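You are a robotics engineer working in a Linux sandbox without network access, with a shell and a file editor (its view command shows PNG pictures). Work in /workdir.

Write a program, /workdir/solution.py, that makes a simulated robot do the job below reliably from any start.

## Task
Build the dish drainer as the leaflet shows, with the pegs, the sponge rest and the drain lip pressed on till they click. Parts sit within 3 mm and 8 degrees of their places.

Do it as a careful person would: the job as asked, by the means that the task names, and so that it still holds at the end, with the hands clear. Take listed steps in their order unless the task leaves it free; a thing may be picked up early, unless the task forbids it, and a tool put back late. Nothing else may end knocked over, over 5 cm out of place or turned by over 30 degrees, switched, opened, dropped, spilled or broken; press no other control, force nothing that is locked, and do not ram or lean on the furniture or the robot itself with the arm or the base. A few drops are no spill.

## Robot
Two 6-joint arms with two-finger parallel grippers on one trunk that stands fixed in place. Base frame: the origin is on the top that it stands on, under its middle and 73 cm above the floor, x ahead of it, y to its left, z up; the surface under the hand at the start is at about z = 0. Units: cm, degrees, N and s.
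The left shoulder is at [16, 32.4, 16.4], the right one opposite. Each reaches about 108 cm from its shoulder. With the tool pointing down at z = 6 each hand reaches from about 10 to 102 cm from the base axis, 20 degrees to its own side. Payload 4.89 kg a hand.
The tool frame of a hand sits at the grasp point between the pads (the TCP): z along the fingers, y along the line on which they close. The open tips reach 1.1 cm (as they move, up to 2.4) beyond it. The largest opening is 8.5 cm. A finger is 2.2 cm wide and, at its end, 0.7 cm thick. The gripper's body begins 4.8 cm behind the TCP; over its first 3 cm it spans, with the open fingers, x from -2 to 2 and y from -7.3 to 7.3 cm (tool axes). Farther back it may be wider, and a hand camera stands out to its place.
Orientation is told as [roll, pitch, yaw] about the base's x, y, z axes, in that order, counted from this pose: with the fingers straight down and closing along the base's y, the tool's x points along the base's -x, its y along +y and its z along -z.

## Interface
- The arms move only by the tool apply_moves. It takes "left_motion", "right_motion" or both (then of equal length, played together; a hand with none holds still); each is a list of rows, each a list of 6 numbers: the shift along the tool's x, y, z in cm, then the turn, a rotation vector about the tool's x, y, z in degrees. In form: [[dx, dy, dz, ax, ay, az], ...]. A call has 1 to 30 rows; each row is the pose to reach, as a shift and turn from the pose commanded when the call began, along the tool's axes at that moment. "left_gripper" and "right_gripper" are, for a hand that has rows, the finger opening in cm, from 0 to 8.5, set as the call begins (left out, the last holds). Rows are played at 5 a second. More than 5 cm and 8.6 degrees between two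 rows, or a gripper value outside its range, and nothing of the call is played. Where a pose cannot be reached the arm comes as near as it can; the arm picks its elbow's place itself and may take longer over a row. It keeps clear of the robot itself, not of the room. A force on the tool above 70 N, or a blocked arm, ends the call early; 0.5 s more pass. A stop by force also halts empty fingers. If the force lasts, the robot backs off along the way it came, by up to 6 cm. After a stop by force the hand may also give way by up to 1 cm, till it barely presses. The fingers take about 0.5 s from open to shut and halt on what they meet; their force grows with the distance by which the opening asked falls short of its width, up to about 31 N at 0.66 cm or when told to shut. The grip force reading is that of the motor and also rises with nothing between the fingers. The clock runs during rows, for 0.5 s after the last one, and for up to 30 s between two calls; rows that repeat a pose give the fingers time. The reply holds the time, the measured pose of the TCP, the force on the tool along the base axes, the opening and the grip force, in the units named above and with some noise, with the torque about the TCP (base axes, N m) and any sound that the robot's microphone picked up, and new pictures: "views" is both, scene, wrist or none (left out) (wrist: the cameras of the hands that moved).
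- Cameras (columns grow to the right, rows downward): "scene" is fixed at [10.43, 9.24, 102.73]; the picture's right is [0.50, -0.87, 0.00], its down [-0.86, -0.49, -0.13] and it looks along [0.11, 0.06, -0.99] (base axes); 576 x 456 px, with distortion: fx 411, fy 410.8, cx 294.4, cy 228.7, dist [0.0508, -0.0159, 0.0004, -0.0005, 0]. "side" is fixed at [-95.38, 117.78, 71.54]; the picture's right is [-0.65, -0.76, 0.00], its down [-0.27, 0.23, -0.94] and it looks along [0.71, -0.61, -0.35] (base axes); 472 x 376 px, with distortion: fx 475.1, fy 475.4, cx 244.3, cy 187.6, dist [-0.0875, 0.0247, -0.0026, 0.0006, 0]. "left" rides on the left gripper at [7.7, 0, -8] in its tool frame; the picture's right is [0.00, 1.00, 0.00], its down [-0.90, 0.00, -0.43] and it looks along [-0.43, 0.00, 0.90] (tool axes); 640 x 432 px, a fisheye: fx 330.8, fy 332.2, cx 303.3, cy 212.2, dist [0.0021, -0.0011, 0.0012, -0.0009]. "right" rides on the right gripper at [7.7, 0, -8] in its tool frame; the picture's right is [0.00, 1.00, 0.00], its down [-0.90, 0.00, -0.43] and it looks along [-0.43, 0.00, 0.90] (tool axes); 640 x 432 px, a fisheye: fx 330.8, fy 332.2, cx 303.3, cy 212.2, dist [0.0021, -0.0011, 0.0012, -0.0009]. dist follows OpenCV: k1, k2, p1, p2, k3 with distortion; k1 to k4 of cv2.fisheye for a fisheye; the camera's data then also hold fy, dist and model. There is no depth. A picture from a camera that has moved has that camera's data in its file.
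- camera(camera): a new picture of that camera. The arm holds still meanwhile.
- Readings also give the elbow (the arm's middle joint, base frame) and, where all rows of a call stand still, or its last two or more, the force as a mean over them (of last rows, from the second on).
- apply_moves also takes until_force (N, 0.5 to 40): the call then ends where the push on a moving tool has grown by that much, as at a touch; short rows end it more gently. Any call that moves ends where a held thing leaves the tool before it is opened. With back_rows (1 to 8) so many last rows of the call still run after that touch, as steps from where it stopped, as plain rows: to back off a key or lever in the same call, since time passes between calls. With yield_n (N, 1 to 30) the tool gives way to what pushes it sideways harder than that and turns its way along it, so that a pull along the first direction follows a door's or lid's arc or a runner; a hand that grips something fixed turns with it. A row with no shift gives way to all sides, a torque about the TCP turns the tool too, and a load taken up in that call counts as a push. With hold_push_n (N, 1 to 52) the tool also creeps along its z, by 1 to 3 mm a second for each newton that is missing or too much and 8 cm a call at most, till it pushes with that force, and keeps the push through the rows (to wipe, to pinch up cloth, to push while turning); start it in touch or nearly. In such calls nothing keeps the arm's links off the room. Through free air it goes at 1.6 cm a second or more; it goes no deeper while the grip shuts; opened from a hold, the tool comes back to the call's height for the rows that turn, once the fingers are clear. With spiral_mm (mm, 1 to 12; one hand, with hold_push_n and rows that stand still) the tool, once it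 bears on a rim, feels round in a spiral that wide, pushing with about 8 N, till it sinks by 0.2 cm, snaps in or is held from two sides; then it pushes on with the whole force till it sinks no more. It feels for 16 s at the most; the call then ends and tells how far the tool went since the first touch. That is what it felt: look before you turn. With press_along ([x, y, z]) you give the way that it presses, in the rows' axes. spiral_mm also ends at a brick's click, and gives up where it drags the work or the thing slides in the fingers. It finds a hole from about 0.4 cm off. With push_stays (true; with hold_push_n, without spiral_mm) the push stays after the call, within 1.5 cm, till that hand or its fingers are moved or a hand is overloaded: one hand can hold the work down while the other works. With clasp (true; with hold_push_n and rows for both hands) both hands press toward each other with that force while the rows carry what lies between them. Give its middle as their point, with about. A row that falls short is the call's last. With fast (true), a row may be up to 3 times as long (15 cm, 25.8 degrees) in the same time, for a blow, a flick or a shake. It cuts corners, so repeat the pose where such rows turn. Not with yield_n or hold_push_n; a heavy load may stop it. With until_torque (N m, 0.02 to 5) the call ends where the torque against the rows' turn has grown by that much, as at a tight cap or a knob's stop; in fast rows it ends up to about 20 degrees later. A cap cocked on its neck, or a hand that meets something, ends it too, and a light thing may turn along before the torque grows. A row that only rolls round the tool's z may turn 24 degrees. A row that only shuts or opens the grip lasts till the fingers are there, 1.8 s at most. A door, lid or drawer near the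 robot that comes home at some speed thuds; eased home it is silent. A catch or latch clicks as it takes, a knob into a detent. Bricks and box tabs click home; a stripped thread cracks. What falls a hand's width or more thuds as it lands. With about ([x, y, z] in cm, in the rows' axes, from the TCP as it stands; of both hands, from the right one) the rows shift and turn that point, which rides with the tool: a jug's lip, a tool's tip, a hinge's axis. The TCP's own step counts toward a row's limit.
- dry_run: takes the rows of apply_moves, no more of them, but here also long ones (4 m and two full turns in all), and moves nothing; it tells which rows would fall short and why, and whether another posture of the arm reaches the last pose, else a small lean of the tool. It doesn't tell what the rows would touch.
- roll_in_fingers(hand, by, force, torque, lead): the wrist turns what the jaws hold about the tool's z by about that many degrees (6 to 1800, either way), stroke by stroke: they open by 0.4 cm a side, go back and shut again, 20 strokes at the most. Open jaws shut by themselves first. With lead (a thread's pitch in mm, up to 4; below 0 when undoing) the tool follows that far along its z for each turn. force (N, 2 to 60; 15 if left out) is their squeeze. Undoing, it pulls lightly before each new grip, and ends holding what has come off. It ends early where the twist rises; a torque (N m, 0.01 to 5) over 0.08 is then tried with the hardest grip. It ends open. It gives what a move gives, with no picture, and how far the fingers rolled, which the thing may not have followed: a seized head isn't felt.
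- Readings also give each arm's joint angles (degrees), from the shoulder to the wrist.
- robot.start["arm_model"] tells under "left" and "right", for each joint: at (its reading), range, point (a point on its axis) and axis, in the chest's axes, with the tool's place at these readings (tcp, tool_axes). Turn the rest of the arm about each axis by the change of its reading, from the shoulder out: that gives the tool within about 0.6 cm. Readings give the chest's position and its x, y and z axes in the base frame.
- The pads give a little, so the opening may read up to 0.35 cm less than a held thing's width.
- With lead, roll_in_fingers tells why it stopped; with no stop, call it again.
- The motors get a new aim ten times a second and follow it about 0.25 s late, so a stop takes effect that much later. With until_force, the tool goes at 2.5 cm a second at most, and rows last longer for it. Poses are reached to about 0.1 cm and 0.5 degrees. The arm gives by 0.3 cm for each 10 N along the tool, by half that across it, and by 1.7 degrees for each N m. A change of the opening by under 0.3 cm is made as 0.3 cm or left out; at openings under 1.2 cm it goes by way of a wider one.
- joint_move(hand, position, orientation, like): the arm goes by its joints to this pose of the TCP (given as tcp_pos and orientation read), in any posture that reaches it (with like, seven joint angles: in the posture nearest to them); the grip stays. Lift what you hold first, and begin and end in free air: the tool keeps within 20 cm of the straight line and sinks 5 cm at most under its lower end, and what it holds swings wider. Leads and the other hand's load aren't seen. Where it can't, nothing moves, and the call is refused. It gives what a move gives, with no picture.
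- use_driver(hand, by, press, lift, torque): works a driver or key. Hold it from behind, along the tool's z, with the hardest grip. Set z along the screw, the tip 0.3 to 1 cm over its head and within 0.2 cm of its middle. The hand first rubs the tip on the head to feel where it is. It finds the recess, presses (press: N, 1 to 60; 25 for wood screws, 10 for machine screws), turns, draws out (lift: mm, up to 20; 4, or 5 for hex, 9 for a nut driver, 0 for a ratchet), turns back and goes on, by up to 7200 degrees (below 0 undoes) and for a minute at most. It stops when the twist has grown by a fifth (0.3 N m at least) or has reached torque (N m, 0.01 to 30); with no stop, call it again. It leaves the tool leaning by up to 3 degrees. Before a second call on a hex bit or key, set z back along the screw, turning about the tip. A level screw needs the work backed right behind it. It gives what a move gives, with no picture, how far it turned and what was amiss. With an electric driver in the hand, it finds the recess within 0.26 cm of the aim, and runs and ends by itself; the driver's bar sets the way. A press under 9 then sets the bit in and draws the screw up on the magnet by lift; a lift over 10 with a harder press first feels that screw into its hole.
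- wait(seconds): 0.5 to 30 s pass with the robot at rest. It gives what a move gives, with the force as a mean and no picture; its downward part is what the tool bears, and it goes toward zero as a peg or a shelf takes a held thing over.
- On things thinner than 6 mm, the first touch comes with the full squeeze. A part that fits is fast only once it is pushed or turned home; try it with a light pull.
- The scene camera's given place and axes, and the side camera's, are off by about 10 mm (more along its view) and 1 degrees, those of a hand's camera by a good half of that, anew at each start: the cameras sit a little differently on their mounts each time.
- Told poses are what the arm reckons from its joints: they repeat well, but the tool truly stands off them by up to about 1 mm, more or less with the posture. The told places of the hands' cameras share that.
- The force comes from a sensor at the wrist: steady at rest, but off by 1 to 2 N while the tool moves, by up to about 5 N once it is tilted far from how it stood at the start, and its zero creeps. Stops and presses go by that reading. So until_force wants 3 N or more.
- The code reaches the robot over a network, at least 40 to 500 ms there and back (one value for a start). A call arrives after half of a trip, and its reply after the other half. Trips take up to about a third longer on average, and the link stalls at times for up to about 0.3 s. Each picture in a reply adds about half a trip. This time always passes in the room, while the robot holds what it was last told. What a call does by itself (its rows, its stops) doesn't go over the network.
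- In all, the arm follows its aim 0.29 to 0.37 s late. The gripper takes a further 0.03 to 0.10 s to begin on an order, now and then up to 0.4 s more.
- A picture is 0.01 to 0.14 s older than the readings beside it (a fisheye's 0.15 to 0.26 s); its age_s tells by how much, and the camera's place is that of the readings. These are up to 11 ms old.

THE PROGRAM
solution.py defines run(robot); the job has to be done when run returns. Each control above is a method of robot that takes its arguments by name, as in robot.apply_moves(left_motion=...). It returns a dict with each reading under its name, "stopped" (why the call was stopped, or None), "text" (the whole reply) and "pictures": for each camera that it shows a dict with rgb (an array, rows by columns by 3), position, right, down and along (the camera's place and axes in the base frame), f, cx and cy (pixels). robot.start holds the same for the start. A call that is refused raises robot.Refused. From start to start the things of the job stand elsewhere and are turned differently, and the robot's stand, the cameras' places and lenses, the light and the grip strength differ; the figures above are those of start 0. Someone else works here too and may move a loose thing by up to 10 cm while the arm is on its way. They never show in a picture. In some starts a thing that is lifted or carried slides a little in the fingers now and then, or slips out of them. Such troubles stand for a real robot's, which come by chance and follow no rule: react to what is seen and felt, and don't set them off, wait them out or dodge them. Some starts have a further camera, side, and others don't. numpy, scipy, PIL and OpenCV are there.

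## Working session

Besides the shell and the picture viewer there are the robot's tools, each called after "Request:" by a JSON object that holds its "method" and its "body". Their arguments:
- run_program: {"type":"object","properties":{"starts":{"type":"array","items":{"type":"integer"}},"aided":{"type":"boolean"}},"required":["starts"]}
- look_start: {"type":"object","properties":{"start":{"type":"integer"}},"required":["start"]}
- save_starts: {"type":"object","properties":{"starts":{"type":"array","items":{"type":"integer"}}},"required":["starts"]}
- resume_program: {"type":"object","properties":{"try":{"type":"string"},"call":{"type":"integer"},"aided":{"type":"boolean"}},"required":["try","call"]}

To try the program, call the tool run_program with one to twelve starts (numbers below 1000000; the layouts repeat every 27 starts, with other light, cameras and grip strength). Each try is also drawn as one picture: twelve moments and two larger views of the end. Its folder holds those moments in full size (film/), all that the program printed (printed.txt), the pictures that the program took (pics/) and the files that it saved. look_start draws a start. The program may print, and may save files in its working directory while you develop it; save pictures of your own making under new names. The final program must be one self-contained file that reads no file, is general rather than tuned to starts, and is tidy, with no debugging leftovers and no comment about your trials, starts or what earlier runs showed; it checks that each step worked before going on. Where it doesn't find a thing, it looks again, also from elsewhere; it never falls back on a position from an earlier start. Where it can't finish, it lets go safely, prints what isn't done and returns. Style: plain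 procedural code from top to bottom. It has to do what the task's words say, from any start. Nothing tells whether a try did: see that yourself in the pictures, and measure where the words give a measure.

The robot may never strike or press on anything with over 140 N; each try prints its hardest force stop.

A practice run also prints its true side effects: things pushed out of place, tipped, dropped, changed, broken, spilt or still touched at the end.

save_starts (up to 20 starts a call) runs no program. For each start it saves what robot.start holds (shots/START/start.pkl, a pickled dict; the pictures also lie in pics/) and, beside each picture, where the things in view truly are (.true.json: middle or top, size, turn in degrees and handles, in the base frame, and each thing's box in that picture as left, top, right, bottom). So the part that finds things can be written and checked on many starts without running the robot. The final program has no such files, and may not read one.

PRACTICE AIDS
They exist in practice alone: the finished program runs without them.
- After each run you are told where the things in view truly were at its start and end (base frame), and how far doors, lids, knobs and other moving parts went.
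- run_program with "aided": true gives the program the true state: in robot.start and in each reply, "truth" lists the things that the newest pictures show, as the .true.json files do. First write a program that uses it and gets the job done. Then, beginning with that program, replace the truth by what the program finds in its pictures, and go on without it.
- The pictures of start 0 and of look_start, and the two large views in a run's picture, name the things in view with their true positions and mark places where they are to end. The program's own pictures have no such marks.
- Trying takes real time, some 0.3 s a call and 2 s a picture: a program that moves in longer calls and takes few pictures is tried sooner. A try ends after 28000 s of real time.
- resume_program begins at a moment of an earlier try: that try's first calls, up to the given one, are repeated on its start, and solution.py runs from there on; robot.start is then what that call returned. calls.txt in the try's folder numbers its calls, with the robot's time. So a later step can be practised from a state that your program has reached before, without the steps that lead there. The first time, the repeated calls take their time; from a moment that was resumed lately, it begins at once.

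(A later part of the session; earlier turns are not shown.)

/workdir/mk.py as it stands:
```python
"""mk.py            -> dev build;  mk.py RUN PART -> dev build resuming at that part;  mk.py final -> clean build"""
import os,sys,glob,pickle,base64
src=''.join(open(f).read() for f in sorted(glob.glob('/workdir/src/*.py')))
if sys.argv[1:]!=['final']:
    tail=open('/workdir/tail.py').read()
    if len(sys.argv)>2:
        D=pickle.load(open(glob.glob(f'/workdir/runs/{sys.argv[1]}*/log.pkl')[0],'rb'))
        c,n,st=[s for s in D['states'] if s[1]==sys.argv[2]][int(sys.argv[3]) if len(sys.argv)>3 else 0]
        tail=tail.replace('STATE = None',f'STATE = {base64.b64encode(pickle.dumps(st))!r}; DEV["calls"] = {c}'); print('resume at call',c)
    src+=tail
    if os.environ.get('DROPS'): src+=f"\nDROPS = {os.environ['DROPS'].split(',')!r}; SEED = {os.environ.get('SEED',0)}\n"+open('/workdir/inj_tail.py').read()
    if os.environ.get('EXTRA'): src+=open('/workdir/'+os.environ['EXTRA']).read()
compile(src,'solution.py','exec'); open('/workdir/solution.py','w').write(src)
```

```bash
cd /workdir && cp -r src src_v5 && python mk.py final && wc -l solution.py && cat src/a_geom.py src/c_fit.py src/g_lost.py
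```

```text
1795 solution.py
from contextlib import suppress
from itertools import islice, product

import cv2
import numpy as np
from scipy.optimize import least_squares
from scipy.spatial import cKDTree
from scipy.spatial.transform import Rotation

X, Y, Z = np.eye(3)
HANDS = ("left", "right")
RANDOM = np.random.default_rng(0)


# ---------------------------------------------------------------- frames

def frame(position=(0, 0, 0), turn=(0, 0, 0)):
    """4x4 frame from a position and a rotation vector in degrees."""
    result = np.eye(4)
    result[:3, :3] = Rotation.from_rotvec(turn, degrees=True).as_matrix()
    result[:3, 3] = position
    return result


def level(x, y, z, yaw=0.0):
    return frame((x, y, z), Z * yaw)


def inverse(pose):
    return np.linalg.inv(pose)


def moved(pose, points):
    return np.asarray(points, float) @ pose[:3, :3].T + pose[:3, 3]


def carried_along(poses, points):
    return points[:, :3] @ poses[:, :3, :3].transpose(0, 2, 1) + poses[:, None, :3, 3]


def as_row(pose):
    return np.r_[pose[:3, 3], Rotation.from_matrix(pose[:3, :3]).as_rotvec(degrees=True)]


def distance_between(pose, other):
    """How far apart two poses are, in cm; eight degrees count as one."""
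    row = as_row(inverse(pose) @ other)
    return np.linalg.norm(row[:3]) + np.linalg.norm(row[3:]) / 8


def yaw_of(pose):
    return np.degrees(np.arctan2(pose[1, 0], pose[0, 0]))


def tilt_of(pose):
    return np.degrees(np.arccos(np.clip(pose[2, 2], -1, 1)))


def unit(vectors):
    return vectors / (np.linalg.norm(vectors, axis=-1, keepdims=True) + 1e-12)


def wrapped(angle):
    return (angle + 180) % 360 - 180


DOWN = frame(turn=Y * 180)


# ---------------------------------------------------------------- shapes
# An edge is a set of rows: point, tangent, outward normal (zero: seen from all sides), wire radius.

def line(start, end, facing=(0, 0, 0), radius=0.0, step=0.35):
    start, end = np.array(start, float), np.array(end, float)
    count = max(1, round(np.linalg.norm(end - start) / step))
    points = start + np.outer((np.arange(count) + 0.5) / count, end - start)
    return np.c_[points, np.tile(np.r_[unit(end - start), facing, radius], (count, 1))]


def rod(start, end, radius, step=0.35):
    return np.r_[line(start, end, radius=radius, step=step), line(start, end, radius=-radius, step=step)]


def ring(x, y, z, radius, outward=0, count=12):
    angles = (np.arange(count) + 0.5) * 2 * np.pi / count
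    out = np.c_[np.cos(angles), np.sin(angles), np.zeros(count)]
    return np.c_[(x, y, z) + radius * out, np.cross(Z, out), outward * out, np.zeros(count)]


def rim(x, y, z, half_x, half_y, corner=0.15, step=0.35):
    sides = []
    for sign in (1, -1):
        sides.append(line((x - half_x + corner, y + sign * half_y, z), (x + half_x - corner, y + sign * half_y, z), step=step))
        sides.append(line((x + sign * half_x, y - half_y + corner, z), (x + sign * half_x, y + half_y - corner, z), step=step))
    return np.concatenate(sides)


def posts(half_x, half_y, low, high):
    return np.concatenate([line((x, y, low), (x, y, high)) for x in (half_x, -half_x) for y in (half_y, -half_y)])


def box(x, y, half_x, half_y, low, high):
    return np.array([(x - half_x, y - half_y, low), (x + half_x, y + half_y, high)], float)


def shape(edges, solids=()):
    edges = np.concatenate(edges)
    return {"edges": edges, "solids": list(solids), "middle": (edges[:, :3].min(0) + edges[:, :3].max(0)) / 2}


# ---------------------------------------------------------------- cameras

def make_view(picture, tool, mount):
    """A hand camera's picture, with the frames of the tool and the camera."""
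    return {"image": cv2.GaussianBlur(picture["rgb"].astype(np.float32), (0, 0), 0.7),
            "tool": tool, "camera": tool @ mount, "hidden": [], "cache": {},
            "focal": np.array([picture["f"], picture["fy"]]),
            "centre": np.array([picture["cx"], picture["cy"]]), "dist": picture["dist"]}


def project(view, points):
    local = (points - view["camera"][:3, 3]) @ view["camera"][:3, :3]
    off_axis = np.hypot(local[..., 0], local[..., 1]) + 1e-9
    angle = np.arctan2(off_axis, local[..., 2])
    bent = angle * np.polyval(np.r_[view["dist"][3::-1], 1], np.minimum(angle, 1.3) ** 2)
    return local[..., :2] * (bent / off_axis)[..., None] * view["focal"] + view["centre"]


def sample(image, pixels):
    pixels = pixels.astype(np.float32)
    return cv2.remap(image, pixels[..., 0], pixels[..., 1], cv2.INTER_LINEAR)


def in_picture(view, pixels, margin=4):
    height, width = view["image"].shape[:2]
    inside = (pixels > margin).all(-1) & (pixels < (width - margin, height - margin)).all(-1)
    return inside & (np.linalg.norm(pixels - view["centre"], axis=-1) < 345)


def blocked(points, eye, solids):
    """Which points are hidden from the eye by the boxes."""
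    result = np.zeros(points.shape[:-1], bool)
    ray = eye - points + 1e-9
    for low, high in solids:
        a, b = (low + 0.04 - points) / ray, (high - 0.04 - points) / ray
        enter, leave = np.minimum(a, b).max(-1), np.maximum(a, b).min(-1)
        result |= (enter < leave) & (leave > 0) & (enter < 1)
    return result


def unhidden(view, points):
    seen = in_picture(view, project(view, points))
    for pose, solids in view["hidden"]:
        back = inverse(pose)
        seen &= ~blocked(moved(back, points), moved(back, view["camera"][:3, 3]), solids)
    return seen


def outline(view, model, pose):
    """The model's edge points that the view shows, with their pixels and the normals there."""
    edges = model["edges"]
    eye = moved(inverse(pose), view["camera"][:3, 3])
    sight = unit(eye - edges[:, :3])
    across = np.cross(edges[:, 3:6], sight)
    points = edges[:, :3] + edges[:, 9:] * unit(across)
    seen = ((edges[:, 6:9] * sight).sum(1) >= 0) & (np.linalg.norm(across, axis=1) > 0.2)
    seen &= ~blocked(points, eye, model["solids"]) & unhidden(view, moved(pose, points))
    pixels = project(view, moved(pose, points[seen]))
    along = unit(project(view, moved(pose, points[seen] + 0.02 * edges[seen, 3:6])) - pixels)
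    return points[seen], pixels, along[:, ::-1] * (1, -1), np.flatnonzero(seen)


def match_edges(view, model, pose, reach):
    """For each visible model point the nearest clear edge in the picture, within reach pixels."""
    points, pixels, normals, index = outline(view, model, pose)
    if not len(points):
        return points, normals, np.zeros(0), np.zeros(0), index
    steps = np.arange(-reach - 1, reach + 1.01, 0.5)
    grid = pixels[:, None] + normals[:, None] * steps[:, None]
    along = normals[:, None, ::-1] * (1, -1)
    profile = sum(sample(view["image"], grid + side * along) for side in (-1.5, 0, 1.5)) / 3
    slope = np.linalg.norm(profile[:, 2:] - profile[:, :-2], axis=-1) / (profile.mean((1, 2))[:, None] + 25)
    peaks = (slope[:, 1:-1] >= slope[:, :-2]) & (slope[:, 1:-1] >= slope[:, 2:])
    merit = peaks * np.sqrt(slope[:, 1:-1]) * np.exp(-0.6 * (steps[2:-2] / reach) ** 2)
    best, each = merit.argmax(1) + 1, np.arange(len(points))
    before, top, after = (slope[each, best + k] for k in (-1, 0, 1))
    offset = steps[best + 1] + 0.25 * np.clip((before - after) / (before - 2 * top + after - 1e-9), -1, 1)
    weight = np.clip((top - 0.02) / 0.08, 0, 1) * (merit.max(1) > 0)
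    return points, normals, (pixels * normals).sum(1) + offset, weight, index


def misfit(view, matches, pose):
    points, normals, targets = matches[:3]
    return (project(view, moved(pose, points)) * normals).sum(1) - targets


# ---------------------------------------------------------------- fitting shapes to pictures

ON_TABLE = (1, 1, 0, 0, 0, 10)


def best_of(found):
    """Of (merit, pose) pairs the one with the most merit."""
    return max(found, key=lambda item: item[0], default=(0, None))


def support(views, model, pose):
    """The share of the model's visible edge points that lie on an edge of the picture, and their number."""
    hits = []
    for view in views:
        matches = match_edges(view, model, pose, 2.5)
        hits.append((np.abs(misfit(view, matches, pose)) < 0.9) * np.minimum(1, 2 * matches[3]))
    hits = np.concatenate(hits)
    return hits.sum() / (len(hits) + 10), len(hits)


def refine(views, model, start, slack=ON_TABLE, reaches=(4, 2.5, 2), pivot=None):
    """Fit the pose; slack is how far it may be off, in cm and degrees in the pivot's frame (else upright, at the model)."""
    pivot = frame(start[:3, 3]) if pivot is None else pivot
    within = inverse(pivot) @ start

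    def posed(x):
        return pivot @ frame(x[:3] * slack[:3], x[3:] * slack[3:]) @ within

    def residuals(x):
        pose = posed(x)
        errors = np.concatenate([misfit(v, m, pose) * m[3] for v, m in zip(views, matches)]) * 4 / reach
        return np.r_[np.sign(errors) * np.sqrt(np.log1p(errors ** 2) * 20 / (len(errors) + 10)), x]

    x = np.zeros(6)
    for reach in reaches:
        matches = [match_edges(view, model, posed(x), reach) for view in views]
        x = least_squares(residuals, x, max_nfev=20).x
    return posed(x)


def edge_field(view, blur):
    """Direction and clearness of the edges at each pixel, as the cosine and sine of twice their angle."""
    if blur not in view["cache"]:
        image = view["image"]
        light = cv2.GaussianBlur(image.mean(2), (0, 0), 2)[..., None] + 25
        gx, gy = (cv2.Sobel(image, -1, *axis, scale=0.125) / light for axis in ((1, 0), (0, 1)))
        xx, yy, xy = (gx * gx).sum(2), (gy * gy).sum(2), (gx * gy).sum(2)
        field = np.dstack([xx - yy, 2 * xy]) / (xx + yy + 0.045 ** 2)[..., None]
        view["cache"][blur] = cv2.GaussianBlur(field, (0, 0), blur)
    return view["cache"][blur]


def blur_for(view, point, size):
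    """About how many pixels something of this size covers there."""
    return np.clip(round(size * view["focal"][0] / np.linalg.norm(view["camera"][:3, 3] - point)), 1, 8)


def search(view, model, guess, radius, turns, step, keep=4):
    """Slide and turn the model about the guess; the best places, fitted, as (support, pose)."""
    span = np.arange(-radius, radius + step / 2, step)
    shifts = np.stack(np.meshgrid(span, span), -1).reshape(-1, 2).astype(np.float32)
    blur = min(blur_for(view, guess[:3, 3], step / 2), 4)
    field, found = edge_field(view, blur), []
    for turn in turns:
        pose = frame(guess[:3, 3], Z * turn) @ frame(-guess[:3, 3]) @ guess
        points, pixels, normals, _ = outline(view, model, pose)
        if len(points) < 20:
            continue
        every = slice(None, None, 1 + len(points) // 220)
        points, pixels, (nx, ny) = moved(pose, points[every]), pixels[every], normals[every].T
        rates = np.array([project(view, points + axis) - project(view, points - axis) for axis in (X, Y)], np.float32) / 2
        values = sample(field, pixels.astype(np.float32) + np.tensordot(shifts, rates, 1))
        scores = values.reshape(len(shifts), -1) @ np.c_[nx * nx - ny * ny, 2 * nx * ny].ravel() / (len(points) + 30)
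        found.append((scores.max(), frame((*shifts[scores.argmax()], 0)) @ pose))
    chosen, apart = [], np.repeat([2.5 * step, 20 * step], 3)
    for _, pose in sorted(found, key=lambda item: -item[0]):
        if len(chosen) < keep and all(np.abs(as_row(inverse(other) @ pose) / apart).max() > 1 for other in chosen):
            chosen.append(pose)
    fitted = [refine([view], model, pose, reaches=(2 + 1.5 * blur, 3, 2)) for pose in chosen]
    return sorted(((support([view], model, pose)[0], pose) for pose in fitted), key=lambda item: -item[0])


def likeness(view, model, near, poses, fineness):
    """How well each of many poses, all close to the near one, lies along the picture's edges, to within so many cm."""
    points, _, _, index = outline(view, model, near)
    if len(points) < 5:
        return np.zeros(len(poses))
    every = slice(None, None, 1 + len(points) // 70)
    pixels, ahead = (project(view, carried_along(poses, points[every] + step * model["edges"][index[every], 3:6])) for step in (0, 0.05))
    tx, ty = np.moveaxis(unit(ahead - pixels), -1, 0)
    values = sample(edge_field(view, blur_for(view, moved(near, model["middle"]), fineness)), pixels)
    return (values[..., 0] * (ty * ty - tx * tx) - values[..., 1] * 2 * tx * ty).sum(1) / (tx.shape[1] + 10)


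def settle(views, model, pose, shift=0.4, turn=6):
    """Shake a pose by so many cm and degrees, then less and less, and keep what fits all views best."""
    for share in (1, 0.7, 0.5, 0.35, 0.2, 0.12):
        shakes = np.tile(np.eye(4), (800, 1, 1))
        shakes[1:, :3, :3] = Rotation.from_rotvec(RANDOM.normal(0, turn * share, (799, 3)), degrees=True).as_matrix()
        shakes[1:, :3, 3] = RANDOM.normal(0, shift * share, (799, 3))
        poses = pose @ frame(model["middle"]) @ shakes @ frame(-model["middle"])
        pose = poses[sum(likeness(view, model, pose, poses, 0.7 * shift * share) for view in views).argmax()]
    return refine(views, model, pose, (0.3, 0.3, 0.3, 3, 3, 3), (3, 2.5, 2), pose @ frame(model["middle"]))


def calibrate(views, mount, base):
    """Fit a hand camera's mount and the base's pose together to several views of the base."""
    def residuals(x):
        for view in views:
            view["camera"] = view["tool"] @ mount @ frame(x[:3], x[3:6])
        pose = base @ level(x[6], x[7], 0, x[8])
        return np.concatenate([misfit(v, m, pose) * m[3] for v, m in zip(views, matches)] + [0.3 * x[:6]])

    x = np.zeros(9)
    poses = [view["base"] for view in views]
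    for reach in (3, 3, 2, 2):
        matches = [match_edges(view, SHAPES["base"], pose, reach) for view, pose in zip(views, poses)]
        x = least_squares(residuals, x, loss="soft_l1" if reach > 2 else "cauchy", f_scale=0.5).x
        residuals(x)
        poses = [base @ level(x[6], x[7], 0, x[8])] * len(views)
    return mount @ frame(x[:3], x[3:6]), poses[0]


# ---------------------------------------------------------------- colours

def tints(view):
    """Red and blue against green at each pixel, on a log scale, counted from the table top's."""
    if "tints" not in view["cache"]:
        logs = np.log(cv2.GaussianBlur(view["image"], (0, 0), 0.8) + 6)
        tint = logs[..., [0, 2]] - logs[..., [1]]
        wood = (tint[..., 0] > 0.03) & (tint[..., 1] < -0.15) & (logs[..., 1] > 3.5)
        view["cache"]["tints"] = tint - (np.median(tint[wood], axis=0) if wood.sum() > 500 else (0.2, -0.33))
    return view["cache"]["tints"]


def coloured(view, colour):
    red, blue = np.moveaxis(tints(view), -1, 0)
    lit = view["image"].max(2) > 40
    return lit & {"orange": (red > 0.17) & (blue < 0.1),
                  "teal": (red < -0.33) & (red + blue < 0.02) & (red + 0.6 * blue < -0.2),
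                  "pale": (red > -0.36) & (red < 0) & (blue - red > 0.22)}[colour]


def colour_shares(view, colour, patches):
    """How much of that colour lies inside the outlines of these point sets, and how much just around them."""
    inside = np.zeros(view["image"].shape[:2], np.uint8)
    for points in patches:
        pixels = project(view, points)
        if in_picture(view, pixels).mean() > 0.2:
            cv2.fillConvexPoly(inside, cv2.convexHull(pixels.round().astype(np.int32)), 1)
    width = 2 * int(2 + np.sqrt(inside.sum() / len(patches)) / 8) + 1
    around = (cv2.dilate(inside, np.ones((width, width))) > inside)
    mask, lit = coloured(view, colour), view["image"].max(2) > 40
    return mask[inside > 0].sum() / (lit[inside > 0].sum() + 20), mask[around].sum() / (lit[around].sum() + 1)


def seeds(view, colour, height, size):
    """Places at this height where a patch of about this size has that colour, clearest first."""
    step = min(size / 4, 1.0)
    grid = np.stack(np.meshgrid(np.arange(-8, 72, step), np.arange(-90, 90, step), [height], indexing="ij"), -1)[:, :, 0]
    mask = sample(coloured(view, colour).astype(np.float32), project(view, grid)) * unhidden(view, grid)
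    share = cv2.GaussianBlur(mask, (0, 0), size / step / 3) - cv2.GaussianBlur(mask, (0, 0), size / step * 0.8)
    found = []
    while share.max() > 0.1 and len(found) < 30:
        found.append(grid[np.unravel_index(share.argmax(), share.shape)])
        share[np.linalg.norm(grid - found[-1], axis=-1) < size] = 0
    return found


# ---------------------------------------------------------------- seeing whether a part is in place, and finding one that is not

# How far a part in its seat may be off, along and about its own axes.
IN_SEAT = dict.fromkeys(("lip", "rest", "holder", "peg"), (0.1, 0.1, 0.3, 2, 2, 1))
IN_SEAT.update(dict.fromkeys(("hoop", "divider"), (0.05, 0.02, 0.02, 0.1, 2, 0.3)))
COLOURS = {"peg": "teal", "holder": "teal", "lip": "orange", "rest": "pale", "divider": "pale"}
CELL, SIDE, PAD, LEVELS = 0.5, 84, 13, 10


def patch_of(kind):
    points = SHAPES[kind]["edges"][:, :3]
    return points[points[:, 2] > (10.1 if kind == "peg" else -1)]


def clearness(views, kind, pose):
    """How clearly the views show a part in this pose, by its edges and its colour."""
    fit = support(views, SHAPES[kind], pose)[0]
    if kind not in COLOURS:
        return fit
    return fit * min(1, 2 * max(colour_shares(view, COLOURS[kind], [moved(pose, patch_of(kind))])[0] for view in views))


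def sitting(job, name, view):
    """How clearly the picture shows the part in its seat, and its pose there, counted from the seat."""
    view, seat, kind = veiled(job, view, name), place_of(job, name), kind_of(name)
    poses = [refine([view], SHAPES[kind], seat @ frame(turn=Y * lean), IN_SEAT[kind], (8, 5, 3, 2), seat)
             for lean in (np.arange(-4.5, 4.6, 1.5) if kind == "hoop" else [0])]
    return best_of((clearness([view], kind, pose), inverse(seat) @ pose) for pose in poses)


def seen_in_place(job, name, views):
    """The part's pose, counted from its seat, if one of the views shows it there; else None."""
    fit, pose = best_of(sitting(job, name, view) for view in views if locate(job, carrier_of(job, name), view))
    return pose if fit > 0.42 else None


def evidence(job, views, grid, colour):
    """For each point of the grid: how well a line through it follows the pictures' edges (a form on its direction), and its colour."""
    forms, tinted, seeing = 0, 0, 0
    for view in views:
        pixels, seen = project(view, grid), unhidden(view, grid)
        rates = np.stack([project(view, grid + 0.05 * axis) - pixels for axis in (X, Y, Z)], -1)
        rates /= np.linalg.norm(rates, axis=(-1, -2), keepdims=True)
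        cosine, sine = np.moveaxis(sample(edge_field(view, blur_for(view, grid.mean((0, 1)), 0.35)), pixels), -1, 0) * seen
        field = np.moveaxis([[-cosine, -sine], [-sine, cosine]], (0, 1), (-2, -1))
        forms = forms + 2 * rates.swapaxes(-1, -2) @ field @ rates
        tinted = tinted + seen * (sample(cv2.blur(coloured(view, colour).astype(np.float32), (5, 5)), pixels) if colour else 1)
        seeing = seeing + seen
    known = np.concatenate([moved(place_of(job, name), SHAPES[kind_of(name)]["edges"][:, :3]) for name in located(job)])
    new = cKDTree(known).query(grid, distance_upper_bound=0.6)[0] > 1
    cells = np.c_[forms.reshape(-1, 9) / len(views), (tinted / np.maximum(seeing, 2)).ravel() ** 3].T * new.ravel()
    return cells.astype(np.float32)


def attitudes(kind):
    """All the ways in which a part can lie, coarsely, with its middle over the origin and its lowest point at z = 0."""
    model = SHAPES[kind]
    for tip, yaw in product(range(0, 181, 15), range(0, 360, 12)):
        for spin in np.arange(0, 360 / len(FITS[kind][2]), 15 / (np.sin(np.radians(tip)) + 1e-3)):
            pose = frame(turn=Z * yaw) @ frame(turn=Y * tip) @ frame(turn=Z * spin)
            yield frame(-moved(pose, model["middle"]) * (1, 1, 0) - Z * moved(pose, model["edges"][:, :3])[:, 2].min()) @ pose


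def rests(job, name, pose):
    """Whether the part in this pose touches the table or a thing, and is not sunk into the table."""
    edges = SHAPES[kind_of(name)]["edges"]
    points, radii = moved(pose, edges[:, :3]), np.abs(edges[:, 9])
    lowest = (points[:, 2] - radii).min()
    return lowest > -0.45 and min(lowest, box_gaps(points[None], radii, obstacles(job, [name])[1:])[0]) < 0.45


def mouth_shows(views, pose):
    """Whether the holder's end that is uneven in its light is the one that this pose takes for its mouth."""
    x, y = np.meshgrid(*[np.arange(-2, 2.1, 0.25)] * 2)
    total = 0
    for view, (z, outward) in product(views, ((8.48, 1), (0, -1))):
        face = moved(pose, np.dstack([x, y, np.full_like(x, z)]))
        facing = outward * unit(moved(inverse(pose), view["camera"][:3, 3]) - z * Z)[2]
        seen = unhidden(view, face)
        if facing > 0.12 and seen.mean() > 0.6:
            total += facing * outward * (np.log(sample(view["image"], project(view, face)).mean(2)[seen] + 5).std() - 0.1)
    return total >= 0


def hunt(job, name, views, spot):
    """The best match for a part that lies anyhow near that spot, as (merit, pose)."""
    kind, views = kind_of(name), [veiled(job, view, name) for view in views]
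    model, patch, eye = SHAPES[kind], patch_of(kind), np.mean([view["camera"][:3, 3] for view in views], 0) - spot
    z, y, x = np.mgrid[:LEVELS + 2 * PAD, :SIDE, :SIDE] * CELL
    grid = np.stack([x + spot[0] - SIDE * CELL / 2, y + spot[1] - SIDE * CELL / 2, z + 0.25], -1).reshape(-1, SIDE, 3)
    cells, stride, margin = evidence(job, views, grid, COLOURS.get(kind)), (1, SIDE, SIDE * SIDE), PAD * (1 + SIDE)
    inner = (np.abs(grid - spot)[..., :2].max(-1) < (SIDE / 2 - PAD) * CELL).ravel()[:LEVELS * SIDE * SIDE]
    edges, tints = RANDOM.permutation(model["edges"])[:90], (patch.mean(0) + RANDOM.permutation(patch)[:6]) / 2
    found = []
    for pose in attitudes(kind):
        shown = edges[~blocked(edges[:, :3], moved(inverse(pose), eye), model["solids"] * (kind != "hoop"))][:36]
        starts = (moved(pose, np.r_[shown[:, :3], tints]) / CELL).round().astype(int) @ stride + margin
        scores = np.zeros(len(inner), np.float32)
        for start, tangent in zip(starts, (shown[:, 3:6] @ pose[:3, :3].T).astype(np.float32)):
            scores += np.outer(tangent, tangent).ravel() @ cells[:9, start:start + len(inner)]
        scores *= 0.3 + np.mean([cells[9, start:start + len(inner)] for start in starts[len(shown):]], 0)
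        scores = np.roll(scores, margin) * inner / max(len(shown), 24)
        found.append((scores.max(), frame(grid.reshape(-1, 3)[scores.argmax()]) @ pose))
    chosen = []
    for _, pose in sorted(found, key=lambda item: -item[0]):
        points = moved(pose, edges[:, :3])
        if len(chosen) < 10 and all(cKDTree(moved(other, model["edges"][:, :3])).query(points)[0].mean() > 0.5 for other in chosen):
            chosen.append(pose)

    def judged(start):
        pose = settle(views, model, start)
        likely = rests(job, name, pose) and (kind != "holder" or mouth_shows(views, pose))
        merit = clearness(views, kind, pose) * (1 if likely else 0.6)
        return (merit - 0.3) * np.sqrt(support(views, model, pose)[1]), (merit, pose)

    fitted = [judged(pose) for pose in chosen]
    for _, (_, pose) in sorted(fitted, key=lambda item: -item[0])[:2]:
        fitted += [judged(pose @ frame(model["middle"], 180 * axis) @ frame(-model["middle"])) for axis in (X, Y, Z)]
    return best_of(fitted)[1]


def find_fallen(job, name, spot, near):
    """Look for a lost part: in its seat and in its slot if these are close by, then ever farther round that point."""
    middle, near = SHAPES[kind_of(name)]["middle"], near * (1, 1, 0)
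    for thing in [{"on": "base", "pose": level(*spot)}] + [dict(home) for key, home in HOMES.items() if key == name]:
        job["things"][name] = thing
        point = moved(place_of(job, name), middle)
        if np.linalg.norm((point - near)[:2]) < 16 and seen_in_place(job, name, look_around(job, point, 24, (-60, 0, 60))) is not None:
            return
    job["things"][name] = {"on": None, "pose": None}
    tiles = [near + (x, y, 0) for x, y in product(np.arange(-4, 5) * 19, repeat=2) if 6 < near[0] + x < 66 and abs(near[1] + y) < 64]
    for tile in sorted(tiles, key=lambda tile: np.linalg.norm(tile - near))[:16]:
        for distance, needed in ((32, 0.3), (25, 0.42), (22, 0.55)):
            views = look_around(job, tile, distance, (-70, 0, 70))
            merit, pose = hunt(job, name, views, tile) if len(views) > 1 else (0, None)
            if merit < needed:
                break
            tile = moved(pose, middle) * (1, 1, 0)
            if distance < 30 and merit > 0.55:
                job["things"][name]["pose"] = pose
                return
    raise Trouble(f"the {name} is nowhere to be seen")
```

Request:
{"method": "run_program", "body": {"starts": [21,22,23]}}

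```text
start 21: the program ran to its end; ended at 1089 s after 448 calls; force stops 0; side effects: none; picture: runs/024_start21/film.png
truly, at the start (base frame, cm): drainer base middle [19.8, -5.0, 1.5], turned 103.0 degrees; plate hoop middle [39.0, 34.2, 4.8], turned -98.0 degrees; plate hoop middle [38.5, 30.6, 4.8], turned -98.0 degrees; plate hoop middle [38.0, 27.0, 4.8], turned -98.0 degrees; plate hoop middle [37.5, 23.5, 4.8], turned -98.0 degrees; cutlery holder middle [19.5, -39.7, 4.3], turned -85.0 degrees; cutlery divider middle [31.2, -31.4, 5.4], turned -57.0 degrees; bottle peg middle [48.0, 32.9, 6.3], turned 82.0 degrees; bottle peg middle [47.4, 29.3, 6.3], turned 82.0 degrees; bottle peg middle [46.9, 25.8, 6.3], turned 82.0 degrees; bottle peg middle [46.4, 22.2, 6.3], turned 82.0 degrees; sponge rest middle [58.2, -25.8, 1.4], turned -23.0 degrees; drain lip middle [45.2, 3.1, 0.8], turned 171.0 degrees; drainer leaflet middle [61.9, 5.0, 13.3], turned -90.0 degrees; packing block middle [40.8, 28.5, 1.6], turned -98.0 degrees; slotted block middle [31.2, -31.4, 1.2], turned -57.0 degrees
truly, at the end (base frame, cm): drainer base middle [19.8, -5.0, 1.5], turned 103.0 degrees; plate hoop middle [19.1, -8.8, 5.0], turned -77.0 degrees; plate hoop middle [19.9, -12.1, 5.0], turned -77.0 degrees; plate hoop middle [20.7, -15.4, 5.0], turned 103.0 degrees; plate hoop middle [21.4, -18.7, 5.0], turned 103.0 degrees; cutlery holder middle [12.3, 5.8, 6.3], turned -77.0 degrees; cutlery divider middle [12.3, 5.9, 7.4], turned -77.0 degrees; bottle peg middle [22.4, 1.5, 6.5], turned -17.0 degrees; bottle peg middle [14.1, -0.4, 6.5], turned -17.0 degrees; bottle peg middle [23.6, -3.8, 6.5], turned -18.0 degrees; bottle peg middle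 [15.3, -5.8, 6.5], turned 75.0 degrees; sponge rest middle [21.4, 7.9, 3.4], turned -78.0 degrees; drain lip middle [30.7, -11.4, 2.8], turned 103.0 degrees
The dish drainer is built.

start 22: the program ran to its end; ended at 1026 s after 325 calls; force stops 0; side effects: none; picture: runs/024_start22/film.png
truly, at the start (base frame, cm): drainer base middle [26.8, 16.6, 1.5], turned -151.0 degrees; plate hoop middle [35.2, 50.3, 4.8], turned -89.0 degrees; plate hoop middle [35.3, 46.7, 4.8], turned -89.0 degrees; plate hoop middle [35.4, 43.1, 4.8], turned -89.0 degrees; plate hoop middle [35.5, 39.5, 4.8], turned -89.0 degrees; cutlery holder middle [35.3, -7.1, 4.3], turned 98.0 degrees; cutlery divider middle [33.5, -15.5, 5.4], turned -79.0 degrees; bottle peg middle [44.2, 50.5, 6.3], turned 91.0 degrees; bottle peg middle [44.3, 46.9, 6.3], turned 91.0 degrees; bottle peg middle [44.4, 43.3, 6.3], turned 91.0 degrees; bottle peg middle [44.5, 39.7, 6.3], turned 91.0 degrees; sponge rest middle [35.8, -29.6, 1.4], turned -153.0 degrees; drain lip middle [13.7, -23.7, 0.8], turned 17.0 degrees; filter housing middle [34.0, 78.7, 6.2], turned 90.0 degrees; filter housing middle [34.0, 87.5, 6.2], turned 90.0 degrees; inlet elbow middle [25.8, 82.7, 2.0], turned -90.0 degrees
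truly, at the end (base frame, cm): drainer base middle [27.0, 16.5, 1.5], turned -150.0 degrees; plate hoop middle [39.8, 22.0, 5.0], turned -150.0 degrees; plate hoop middle [36.8, 20.3, 5.0], turned -150.0 degrees; plate hoop middle [33.8, 18.6, 5.0], turned -151.0 degrees; plate hoop middle [30.9, 16.9, 5.0], turned -150.0 degrees; cutlery holder middle [18.7, 6.4, 6.3], turned 30.0 degrees; cutlery divider middle [18.7, 6.3, 7.4], turned 29.0 degrees; bottle peg middle [29.0, 12.4, 6.5], turned 0.0 degrees; bottle peg middle [24.2, 9.7, 6.5], turned 0.0 degrees; bottle peg middle [24.8, 19.8, 6.5], turned 29.0 degrees; bottle peg middle [20.0, 17.1, 6.5], turned 29.0 degrees; sponge rest middle [14.2, 14.4, 3.4], turned 30.0 degrees; drain lip middle [30.0, 28.8, 2.8], turned -151.0 degrees
The dish drainer is built.

start 23: the program ran to its end; ended at 1597 s after 350 calls; force stops 0; side effects: none; picture: runs/024_start23/film.png
truly, at the start (base frame, cm): drainer base middle [26.0, 1.0, 1.5], turned -140.0 degrees; plate hoop middle [33.7, 36.7, 4.8], turned -91.0 degrees; plate hoop middle [33.7, 33.1, 4.8], turned -91.0 degrees; plate hoop middle [33.6, 29.5, 4.8], turned -91.0 degrees; plate hoop middle [33.5, 25.9, 4.8], turned -91.0 degrees; cutlery holder middle [51.0, -29.2, 4.3], turned 176.0 degrees; cutlery divider middle [38.5, -30.3, 5.4], turned -122.0 degrees; bottle peg middle [42.7, 36.5, 6.3], turned 89.0 degrees; bottle peg middle [42.7, 32.9, 6.3], turned 89.0 degrees; bottle peg middle [42.6, 29.3, 6.3], turned 89.0 degrees; bottle peg middle [42.5, 25.7, 6.3], turned 89.0 degrees; sponge rest middle [9.3, -24.3, 1.4], turned 44.0 degrees; drain lip middle [22.2, -30.6, 0.8], turned -141.0 degrees; slotted block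 middle [38.5, -30.3, 1.2], turned -122.0 degrees; drainer leaflet middle [58.8, 0.8, 13.3], turned -97.0 degrees; packing block middle [36.2, 31.3, 1.6], turned -91.0 degrees
truly, at the end (base frame, cm): drainer base middle [26.0, 1.0, 1.5], turned -140.0 degrees; plate hoop middle [33.7, 36.7, 4.8], turned -91.0 degrees; plate hoop middle [33.7, 33.1, 4.8], turned -91.0 degrees; plate hoop middle [33.6, 29.5, 4.8], turned -91.0 degrees; plate hoop middle [33.5, 25.9, 4.8], turned -91.0 degrees; cutlery holder middle [19.7, -10.4, 6.3], turned -141.0 degrees; cutlery divider middle [38.5, -30.3, 5.4], turned -122.0 degrees; bottle peg middle [42.7, 36.5, 6.3], turned 89.0 degrees; bottle peg middle [42.7, 32.9, 6.3], turned 89.0 degrees; bottle peg middle [42.6, 29.3, 6.3], turned 89.0 degrees; bottle peg middle [42.5, 25.7, 6.3], turned 89.0 degrees; sponge rest middle [13.8, -3.3, 3.4], turned 40.0 degrees; drain lip middle [26.9, 13.7, 2.8], turned -140.0 degrees
Stopped, as there is no way to take the divider. Not fitted: divider, hoop 1, hoop 2, hoop 3, hoop 4, peg 1, peg 2, peg 3, peg 4.
```

```bash
cd /workdir && cat src/g_job.py src/e_robot.py
```

```text
# ---------------------------------------------------------------- planning a step

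# Each grip: the closing direction about the part's z, the point between the pads, the part's width there.
GRIPS = {"lip": [(0, (0, 1.5, 1.3), 5.4)],
         "rest": [(0, (0, 0, 1.9), 5.6), (90, (0, 0, 1.9), 7.4)],
         "holder": [(0, (0, 0, 7.2), 5.6), (90, (0, 0, 7.2), 5.6)],
         "divider": [(0, (0, 0, 9.3), 0.4)],
         "hoop": [(0, (0, 0, 8.2), 0.6)],
         "peg": [(turn, (0, 0, 10.8), 1.6) for turn in (90, 60, 120)]}
# Grips that only serve to shift a part to a better spot.
SHIFTING_GRIPS = {"lip": [(90, (x, 0, 1.3), 5.7) for x in (2.3, -2.3)] + [(0, (x, -1, 1.5), 0.3) for x in (2.55, -2.55)],
                  "rest": [(0, (x, 0, 2.6), 0.25) for x in (2.67, -2.67)] + [(90, (0, y, 2.6), 0.25) for y in (3.57, -3.57)],
                  "holder": []}
# Grips for a part that lies; they leave its top free for the other hand.
LYING_GRIPS = {"lip": [(90, (0, 0, 0.3), 5.7)] + [(0, (0, y, 0.8), 5.4) for y in (-1.7, 1.7)],
               "rest": [(0, (0, 0, 1.8), 5.6), (90, (0, 0, 1.8), 7.4)],
               "holder": [(turn, (0, 0, 2), 5.6) for turn in (0, 90)],
               "divider": [(90, (0, 0, z), 4.85) for z in (2.5, 4.5)] + [(0, (0, y, 3.5), 0.4) for y in (1.5, -1.5)],
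               "hoop": [(turn, (0, y, z), 0.6) for turn in range(0, 180, 15) for y in (4.2, -4.2) for z in (1.8, 4)],
               "peg": [(turn, (0, 0, z), 1.2) for turn in range(0, 180, 15) for z in (2, 4, 6)]}
# Each seat: how far the part goes in from first touch, the force that presses it home, the turns that leave it alike.
FITS = {"lip": (0.85, 28, (0,)), "rest": (0.85, 28, (0, 180)), "holder": (0.87, 10, (0, 180)),
        "divider": (8.2, 10, (0, 180)), "hoop": (1.45, 10, (0, 180)), "peg": (1.4, 14, range(0, 360, 30))}
SEATS = {"lip": [(-8.7, -9.13, 2)], "rest": [(12.3, -4.5, 2)], "holder": [(12.2, 4.8, 2)], "divider": [(12.2, 4.8, 2.3)],
         "hoop": [(u, 1.5, 0.55) for u, _ in HOOP_HOLES[::2]], "peg": [(u, v, 0.6) for u, v in PEG_HOLES]}
LIFT, HOVER = 5, 6


def grip_of(pose, lean, width):
    return {"pose": pose, "lean": lean, "width": width, "open": min(width + 1.5, 8.5)}


def grips(choices, most_lean):
    """The ways to hold a standing part: the tool's pose in the part's frame, its lean, and the openings."""
    result = []
    for lean in range(-most_lean, most_lean + 1, 10):
        low = 0.4 + 0.9 * np.cos(np.radians(lean)) + 1.1 * abs(np.sin(np.radians(lean)))
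        for turn, (x, y, z), width in choices:
            for flip in (90, -90):
                pose = level(x, y, z + max(0, low - 1.3) * (z < 3), turn + flip) @ frame(turn=Y * lean) @ DOWN
                result.append(grip_of(pose @ frame(Z * (0.9 - fingertip(width))), lean, width))
    return result


def lying_grips(job, name):
    """The ways to take a part as it lies: from above, and as deep as what is under it allows."""
    place, result = place_of(job, name), []
    part, things = part_balls(name, place), obstacles(job, [name]) + [(np.eye(4), [box(0, 0, 200, 200, -9, 0)])]
    for turn, point, width in LYING_GRIPS[kind_of(name)]:
        across = (place @ level(0, 0, 0, turn))[:3, 0]
        slope = np.degrees(np.arcsin(across[2]))
        if abs(slope) > (8 if kind_of(name) in ("hoop", "peg") else 40):
            continue
        middle = level(*moved(place, point), np.degrees(np.arctan2(across[1], across[0]))) @ frame(turn=-Y * slope * (abs(slope) > 8))
        opened = gripper_balls(min(width + 1.5, 8.5))
        balls = np.r_[gripper_balls(width), opened]
        for flip, lean in product((90, -90), (0, 15, -15, 30, -30)):
            deepest = middle @ level(0, 0, 0, flip) @ frame(turn=Y * lean) @ DOWN @ frame(Z * (0.9 - fingertip(width)))
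            tools = np.array([backed(deepest, distance) for distance in np.linspace(0, 0.9, 31)])
            tools = tools[box_gaps(carried_along(tools, balls), balls[:, 3], things) > 0.055][:1]
            if len(tools) and ball_gaps(carried_along(tools, opened), opened[:, 3], part[None, :, :3], part[:, 3])[0] > 0:
                result.append(grip_of(inverse(place) @ tools[0], lean, width))
    return result


def plans(job, name, source, targets, choices, hands=None):
    """Ways to take a part from the source pose to one of the target poses, the better ones first."""
    parkings = {hand: parking_poses(job, hand) for hand in HANDS}
    swings = {hand: free_headings(job, hand, 0.1) for hand in HANDS}

    def leaning(least, most):
        for rank in range(max(map(len, parkings.values()))):
            found = [plan for hand in hands or job["hands"] for parked in parkings[other_hand(hand)][rank:rank + 1]
                     for grip in choices if least <= abs(grip["lean"]) <= most
                     for plan in placings(job, name, [source] + targets, dict(grip, hand=hand, parked=parked), swings[hand])]
            for plan in sorted(found, key=lambda plan: plan["cost"])[:8]:
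                start, end = raised(source @ plan["pose"], LIFT), raised(plan["target"] @ plan["pose"], FITS[kind_of(name)][0] + 1.5)
                lack, plan["way"] = route(plan["hand"], start, end, plan["width"], obstacles(job, [name]), plan["parked"],
                                          part_balls(name, inverse(plan["pose"])))
                if lack < 0.01:
                    yield plan

    for leans in ((0, 10), (11, 20), (21, 90)):
        yield from islice(leaning(*leans), 16)


def placings(job, name, places, grip, swing):
    """Plans, with their costs, for the best two of the later places to which this grip can take the part from the first."""
    hand, tools = grip["hand"], np.array(places) @ grip["pose"]
    arm = arm_model(hand, tools)
    usable = (arm["slack"] > 0) & (arm["heading"] > swing[0]) & (arm["heading"] < swing[1])
    if not (usable[0] and usable[1:].any()):
        return []
    stack = [backed(tool, height) for tool in tools for height in (0, 2, 4, HOVER, HOVER + 4)]
    rooms = clearance(hand, stack, grip["open"], obstacles(job, [name]), grip["parked"]).reshape(len(tools), -1).min(1)
    rooms, rolls = np.minimum(rooms[0], rooms * usable), arm["roll"]
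    reach = np.linalg.norm(tools[:, :3, 3] - FEET[hand], axis=1)
    costs = (abs(grip["lean"] + 3) / 10 + grip["width"] / 2 + np.maximum(np.maximum(reach[0], reach) - 60, 0) / 15
             + (abs(rolls[0]) + np.abs(rolls) + np.abs(rolls - rolls[0])) / 350 + 0.3 / (np.abs(rooms) + 0.1))
    return [dict(grip, target=places[k], cost=costs[k]) for k in np.argsort(costs) if k and rooms[k] >= 0.05][:2]


def choose(job, name, candidates):
    """The first plan that the robot's own dry run passes, with the idle arm put out of its way; or None. No grip gets a third try."""
    for plan in islice(candidates, 60):
        hand, grip = plan["hand"], place_of(job, name) @ plan["pose"]
        tries = sum(other == hand and distance_between(grip, pose) < 0.6 for other, pose in job["tried"])
        if tries < 2 and step_aside(job, other_hand(hand), plan["parked"]):
            way = way_to(job, hand, backed(grip, HOVER), plan["parked"], plan["open"])
            if way and in_reach(job, hand, [way, [grip], plan["way"], [plan["target"] @ plan["pose"]]]):
                job["tried"].append((hand, grip))
                return plan
    return None


def seat_poses(job, name, spot):
    return [place_of(job, "base") @ level(*spot, turn) for turn in FITS[kind_of(name)][2]]


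def standing_grips(name):
    return grips(GRIPS[kind_of(name)], 20 if name in SHIFTING_GRIPS else 40)


def good_places(job, name, spot, near):
    """Free poses on the table, near that point, from which a part can be taken to its seat with an upright hand."""
    places = np.array([(x, y, 0) for x in range(18, 56, 4) for y in range(-50, 50, 4)], float)
    free = box_gaps(places[:, None] + Z, np.zeros(1), obstacles(job, [name]))
    far = np.min([np.linalg.norm(places - foot, axis=1) for foot in FEET.values()], axis=0)
    usable = (free > 6) & (far > 28)
    costs = np.linalg.norm(places - near, axis=1) - 4 * np.minimum(free, 10)
    poses = (level(*place, yaw) for place in places[usable][np.argsort(costs[usable])][:24:2] for yaw in range(0, 360, 45))
    seats, upright = seat_poses(job, name, spot), grips(GRIPS[name], 10)
    return list(islice((pose for pose in poses if next(plans(job, name, pose, seats, upright), None)), 24))


def meetings(job, targets, choices):
    """Plans for the idle hand to take the held part over, each with the part's pose in the air between the arms."""
    held, name = job["held"], job["held"]["name"]
    giver, taker, things = held["hand"], other_hand(held["hand"]), obstacles(job)
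    poses = np.tile(np.eye(4), (5000, 1, 1))
    poses[:, :3, :3] = Rotation.from_quat(RANDOM.normal(size=(len(poses), 4))).as_matrix()
    poses[:, :3, 3] = RANDOM.uniform((28, -15, 24), (46, 15, 38), (len(poses), 3))

    def strain(hand, tools):
        arm = arm_model(hand, tools)
        return (2 * (1 + tools[:, 2, 2]) ** 2 + 3 * tools[:, 2, 1] ** 2 + (arm["roll"] / 150) ** 2
                + 10 * np.maximum(1 - arm["slack"] / 4, 0))

    giving, found = poses @ inverse(held["pose"]), []
    for grip in choices:
        costs = strain(giver, giving) + strain(taker, poses @ grip["pose"]) + abs(grip["lean"] + 3) / 10
        found += [(costs[k], k, grip) for k in np.argsort(costs)[:4]]
    for _, k, grip in sorted(found, key=lambda item: item[0]):
        taking = poses[k] @ grip["pose"]
        if all(clearance(hand, [tool @ frame(-Z * back) for back in (0, 2, 4, 8)], gap, things, other).min() > 0
               for hand, tool, gap, other in ((giver, giving[k], held["open"], taking), (taker, taking, grip["open"], giving[k]))):
            for plan in islice(plans(job, name, poses[k], targets, [grip], [taker]), 1):
                yield dict(plan, meeting=poses[k])


# ---------------------------------------------------------------- what is where

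class Trouble(Exception):
    """A step did not go as planned."""


def tool_pose(job, hand):
    pose = frame(job["last"][hand + "_tcp_pos"])
    pose[:3, :3] = Rotation.from_euler("xyz", job["last"][hand + "_orientation"], degrees=True).as_matrix()
    return pose @ DOWN


def gap_of(job, hand):
    return min(max(job["last"][hand + "_finger_gap"], 0), 8.5)


def kind_of(name):
    return name.split()[0]


def carrier_of(job, name):
    """The thing that a part stands in, or the part itself."""
    return job["things"][name]["on"] or name


def riders(job, name):
    return [other for other, thing in job["things"].items() if thing["on"] == name]


def located(job):
    """The things whose places are known."""
    return [name for name in job["things"] if job["things"][carrier_of(job, name)]["pose"] is not None]


def place_of(job, name):
    thing = job["things"][name]
    return place_of(job, thing["on"]) @ thing["pose"] if thing["on"] else thing["pose"]


def obstacles(job, without=()):
    """The mast, the things, the walls behind and beside the leaflet, and the odds and ends to the left of the pack."""
    known = located(job)
    x, y = place_of(job, "leaflet")[:2, 3] if "leaflet" in known else (0, 50)
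    room = MAST + [box(max(70, x + 11) + 100, 0, 100, 300, 0, 120), box(0, min(-60, y - 74) - 100, 300, 100, 0, 120),
                   box(36, place_of(job, "pack")[1, 3] + 51 if "pack" in known else 55, 11, 30, 0, 15)]
    room += [box(60, 0, 17, 60, 0, 28)] * ("leaflet" not in known)
    return [(np.eye(4), room)] + [(place_of(job, name), BULK[kind_of(name)]) for name in known if name not in without]


def holding(job, hand):
    return job["held"] is not None and job["held"]["hand"] == hand


def held_place(job):
    return tool_pose(job, job["held"]["hand"]) @ job["held"]["pose"]


def part_balls(name, pose):
    """Small balls along the edges of a part."""
    edges = SHAPES[kind_of(name)]["edges"]
    points = moved(pose, edges[::len(edges) // 50 + 1, :3])
    return np.c_[points, np.full(len(points), 0.4)]


def load_of(job, hand):
    return part_balls(job["held"]["name"], job["held"]["pose"]) if holding(job, hand) else NO_LOAD


# ---------------------------------------------------------------- moving and looking

def rows_for(job, hand, poses):
    """The rows that lead through the poses; their turns run on past half a circle."""
    back, rows = inverse(tool_pose(job, hand)), [np.zeros(6)]
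    for pose in poses:
        row = as_row(back @ pose)
        if np.linalg.norm(row[3:] - rows[-1][3:]) > 180:
            row[3:] -= 360 * unit(row[3:])
        rows.append(row)
    return np.array(rows[1:]).tolist()


def play(job, hand, poses, gap=None, **options):
    """Move through the poses; returns why the robot stopped early, or None."""
    if gap is not None:
        options[hand + "_gripper"] = float(gap)
    for first in range(0, max(len(poses) - 1, 1), 29):
        if first and distance_between(tool_pose(job, hand), poses[first]) > 1:
            return "out of reach"
        options[hand + "_motion"] = rows_for(job, hand, poses[first:first + 30])
        job["last"], job["busy"] = job["robot"].apply_moves(**options), hand
        job["heard"] += str(job["last"].get("heard", ""))
        held, stopped = job["held"], job["last"]["stopped"]
        if held and ("left the tool" in str(stopped) or gap_of(job, held["hand"]) < held["width"] / 2):
            passed = np.argmin([distance_between(pose, tool_pose(job, hand)) for pose in poses])
            tool = poses[max(passed - 2, 0)] if hand == held["hand"] else tool_pose(job, held["hand"])
            job["held"], job["missed at"] = None, moved(tool @ held["pose"], SHAPES[kind_of(held["name"])]["middle"])
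            raise Trouble(f"the {held['name']} slipped out of the fingers")
        if stopped:
            return stopped
    return None


def follow(job, hand, poses, gap=None):
    """Move through the poses and make sure that the last one is reached."""
    stopped = play(job, hand, poses, gap)
    miss = as_row(inverse(poses[-1]) @ tool_pose(job, hand))
    if stopped or np.linalg.norm(miss[:3]) > 1 or np.linalg.norm(miss[3:]) > 3:
        raise Trouble(f"the {hand} hand did not get through: {stopped or 'out of reach'}")


def glide(job, hand, end, step=1.5):
    follow(job, hand, straight(tool_pose(job, hand), end, step) + [end] * 2)


def rise(job, hand, height):
    end = raised(tool_pose(job, hand), height)
    play(job, hand, straight(tool_pose(job, hand), end, 1.5) + [end])


def lowered(job, hand, goal, force=4, step=0.25):
    """Go down to the pose slowly; tells whether something was touched on the way."""
    return bool(play(job, hand, straight(tool_pose(job, hand), goal, step) + [goal] * 2, until_force=force))


def press(job, hand, force, rows=8, **options):
    """Push straight down with this force."""
    tool = tool_pose(job, hand)
    return play(job, hand, [tool] * rows, hold_push_n=force, press_along=(-tool[2, :3]).tolist(), **options)


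def set_fingers(job, hand, gap):
    play(job, hand, [tool_pose(job, hand)] * 3, gap)


def in_reach(job, hand, ways):
    """Whether the robot's own dry run passes these ways, one after the other."""
    poses = [pose for way in ways for pose in way[::-1][::len(way) // 12 + 1][::-1]]
    try:
        return "short" not in job["robot"].dry_run(**{hand + "_motion": rows_for(job, hand, poses)})["text"]
    except job["robot"].Refused:
        return False


def way_to(job, hand, end, other_tool, gap=0):
    """A way to the pose that is clear of the things, the room and the robot, or None."""
    things = obstacles(job)
    if holding(job, other_hand(hand)):
        things.append((other_tool @ job["held"]["pose"], BULK[kind_of(job["held"]["name"])]))
    lack, way = route(hand, tool_pose(job, hand), end, max(gap, gap_of(job, hand)), things, other_tool, load_of(job, hand))
    return way if lack < 0.15 else None


def travel(job, hand, end, gap=None):
    way = way_to(job, hand, end, tool_pose(job, other_hand(hand)), gap or 0)
    if not way:
        raise Trouble(f"no clear way for the {hand} hand")
    follow(job, hand, way, gap)


def heading_of(job, hand):
    """How many degrees to the left the arm's first joint is turned."""
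    return INWARD[hand] * job["last"][hand + "_joint angles"][0]


def stance(hand, heading, reach, height, pitch=0):
    """A tool pose in the plane of the arm at that heading."""
    return level(*FEET[hand], heading) @ level(reach, 13.4 * INWARD[hand], height) @ frame(turn=Y * pitch) @ DOWN


def free_headings(job, hand, margin):
    """How far the arm can swing to either side before its bulky shoulder comes that near to a thing."""
    swings = heading_of(job, hand) + np.outer((-1, 1), np.arange(200))
    angles = np.radians(swings.reshape(-1, 1) + 90 * INWARD[hand])
    shoulders = FEET[hand] + np.dstack([13.2 * np.cos(angles), 13.2 * np.sin(angles), 16.4 + 0 * angles])
    room = box_gaps(shoulders, 8.6, obstacles(job)).reshape(2, -1)
    free = np.cumprod(room >= np.minimum(margin, np.maximum.accumulate(room, 1)), 1).sum(1)
    return swings[0, free[0] - 1], swings[1, free[1] - 1]


def parking_poses(job, hand):
    """Poses with the arm drawn in and up that it can swing to."""
    headings = np.clip(INWARD[hand] * np.array([-20, 0, 25, 55, -45, 90, -90]), *free_headings(job, hand, job["margin"]))
    poses = [stance(hand, heading, 20, 56) for heading in dict.fromkeys(headings)]
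    room = clearance(hand, poses, 8.5, obstacles(job), stance(other_hand(hand), 0, 20, 56))
    return [pose for pose, free in zip(poses, room) if free > 0]


def park(job, hand):
    for pose in parking_poses(job, hand):
        if stands_at(job, hand, pose):
            return
        way = way_to(job, hand, pose, tool_pose(job, other_hand(hand)))
        if way:
            return follow(job, hand, way)


def stands_at(job, hand, pose):
    return np.linalg.norm(tool_pose(job, hand)[:3, 3] - pose[:3, 3]) < 2


def step_aside(job, hand, parked):
    """Bring the idle arm to this parking pose; tells whether there was a way."""
    if not stands_at(job, hand, parked):
        other = other_hand(hand)
        way = way_to(job, hand, parked, tool_pose(job, other))
        if not way:
            park(job, other)
            way = way_to(job, hand, parked, tool_pose(job, other))
        if way:
            follow(job, hand, way)
    return stands_at(job, hand, parked)


def look(job, hand):
    play(job, hand, [tool_pose(job, hand)], views="wrist")
    view = make_view(job["last"]["pictures"][hand], tool_pose(job, hand), job["mounts"][hand])
    view["hand"], view["hidden"] = hand, [(tool_pose(job, each), gripper_solids(gap_of(job, each))) for each in HANDS]
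    if job["held"]:
        view["hidden"].append((held_place(job), SHAPES[kind_of(job["held"]["name"])]["solids"]))
    return view


def look_from(job, hand, ends):
    """A list with the view from the first of these poses that can be reached; empty if there is none."""
    other, gap = other_hand(hand), None if holding(job, hand) else 8.5
    for parked in sorted(parking_poses(job, other), key=lambda pose: not stands_at(job, other, pose)):
        room = clearance(hand, ends, 8.5, obstacles(job), parked, load_of(job, hand))
        for end in [end for end, free in zip(ends, room) if free > 1.5][:3]:
            if way_to(job, hand, end, parked, gap or 0) and step_aside(job, other, parked):
                way = way_to(job, hand, end, tool_pose(job, other), gap or 0)
                if way and not play(job, hand, way, gap):
                    return [look(job, hand)]
    return []


def aimed(job, hand, point, distance, roll, pitch):
    """The tool pose from which the camera looks at the point; roll counts from the direction out from the arm's foot."""
    offset = point - FEET[hand]
    pose = frame(turn=Z * (np.degrees(np.arctan2(offset[1], offset[0])) + roll)) @ frame(turn=Y * pitch) @ DOWN
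    return frame(point - moved(pose @ job["mounts"][hand], Z * distance)) @ pose


def nearer_hand(job, point):
    return min(job["hands"], key=lambda hand: abs(np.linalg.norm(point - FEET[hand]) - 45))


def look_around(job, point, distance, rolls, hand=None):
    """Views of a spot from several sides, with the given hand's camera or else the handier one."""
    first = hand if hand in job["hands"] else nearer_hand(job, point)
    views = []
    for hand in sorted(job["hands"], key=lambda each: each != first):
        for roll in rolls[len(views):]:
            views += look_from(job, hand, [aimed(job, hand, point, distance * more, roll + turn, pitch)
                                           for more in (1, 1.2, 1.5) for pitch in (10, -5, 25, -20) for turn in (0, 25, -25, 180)])
    return views
```

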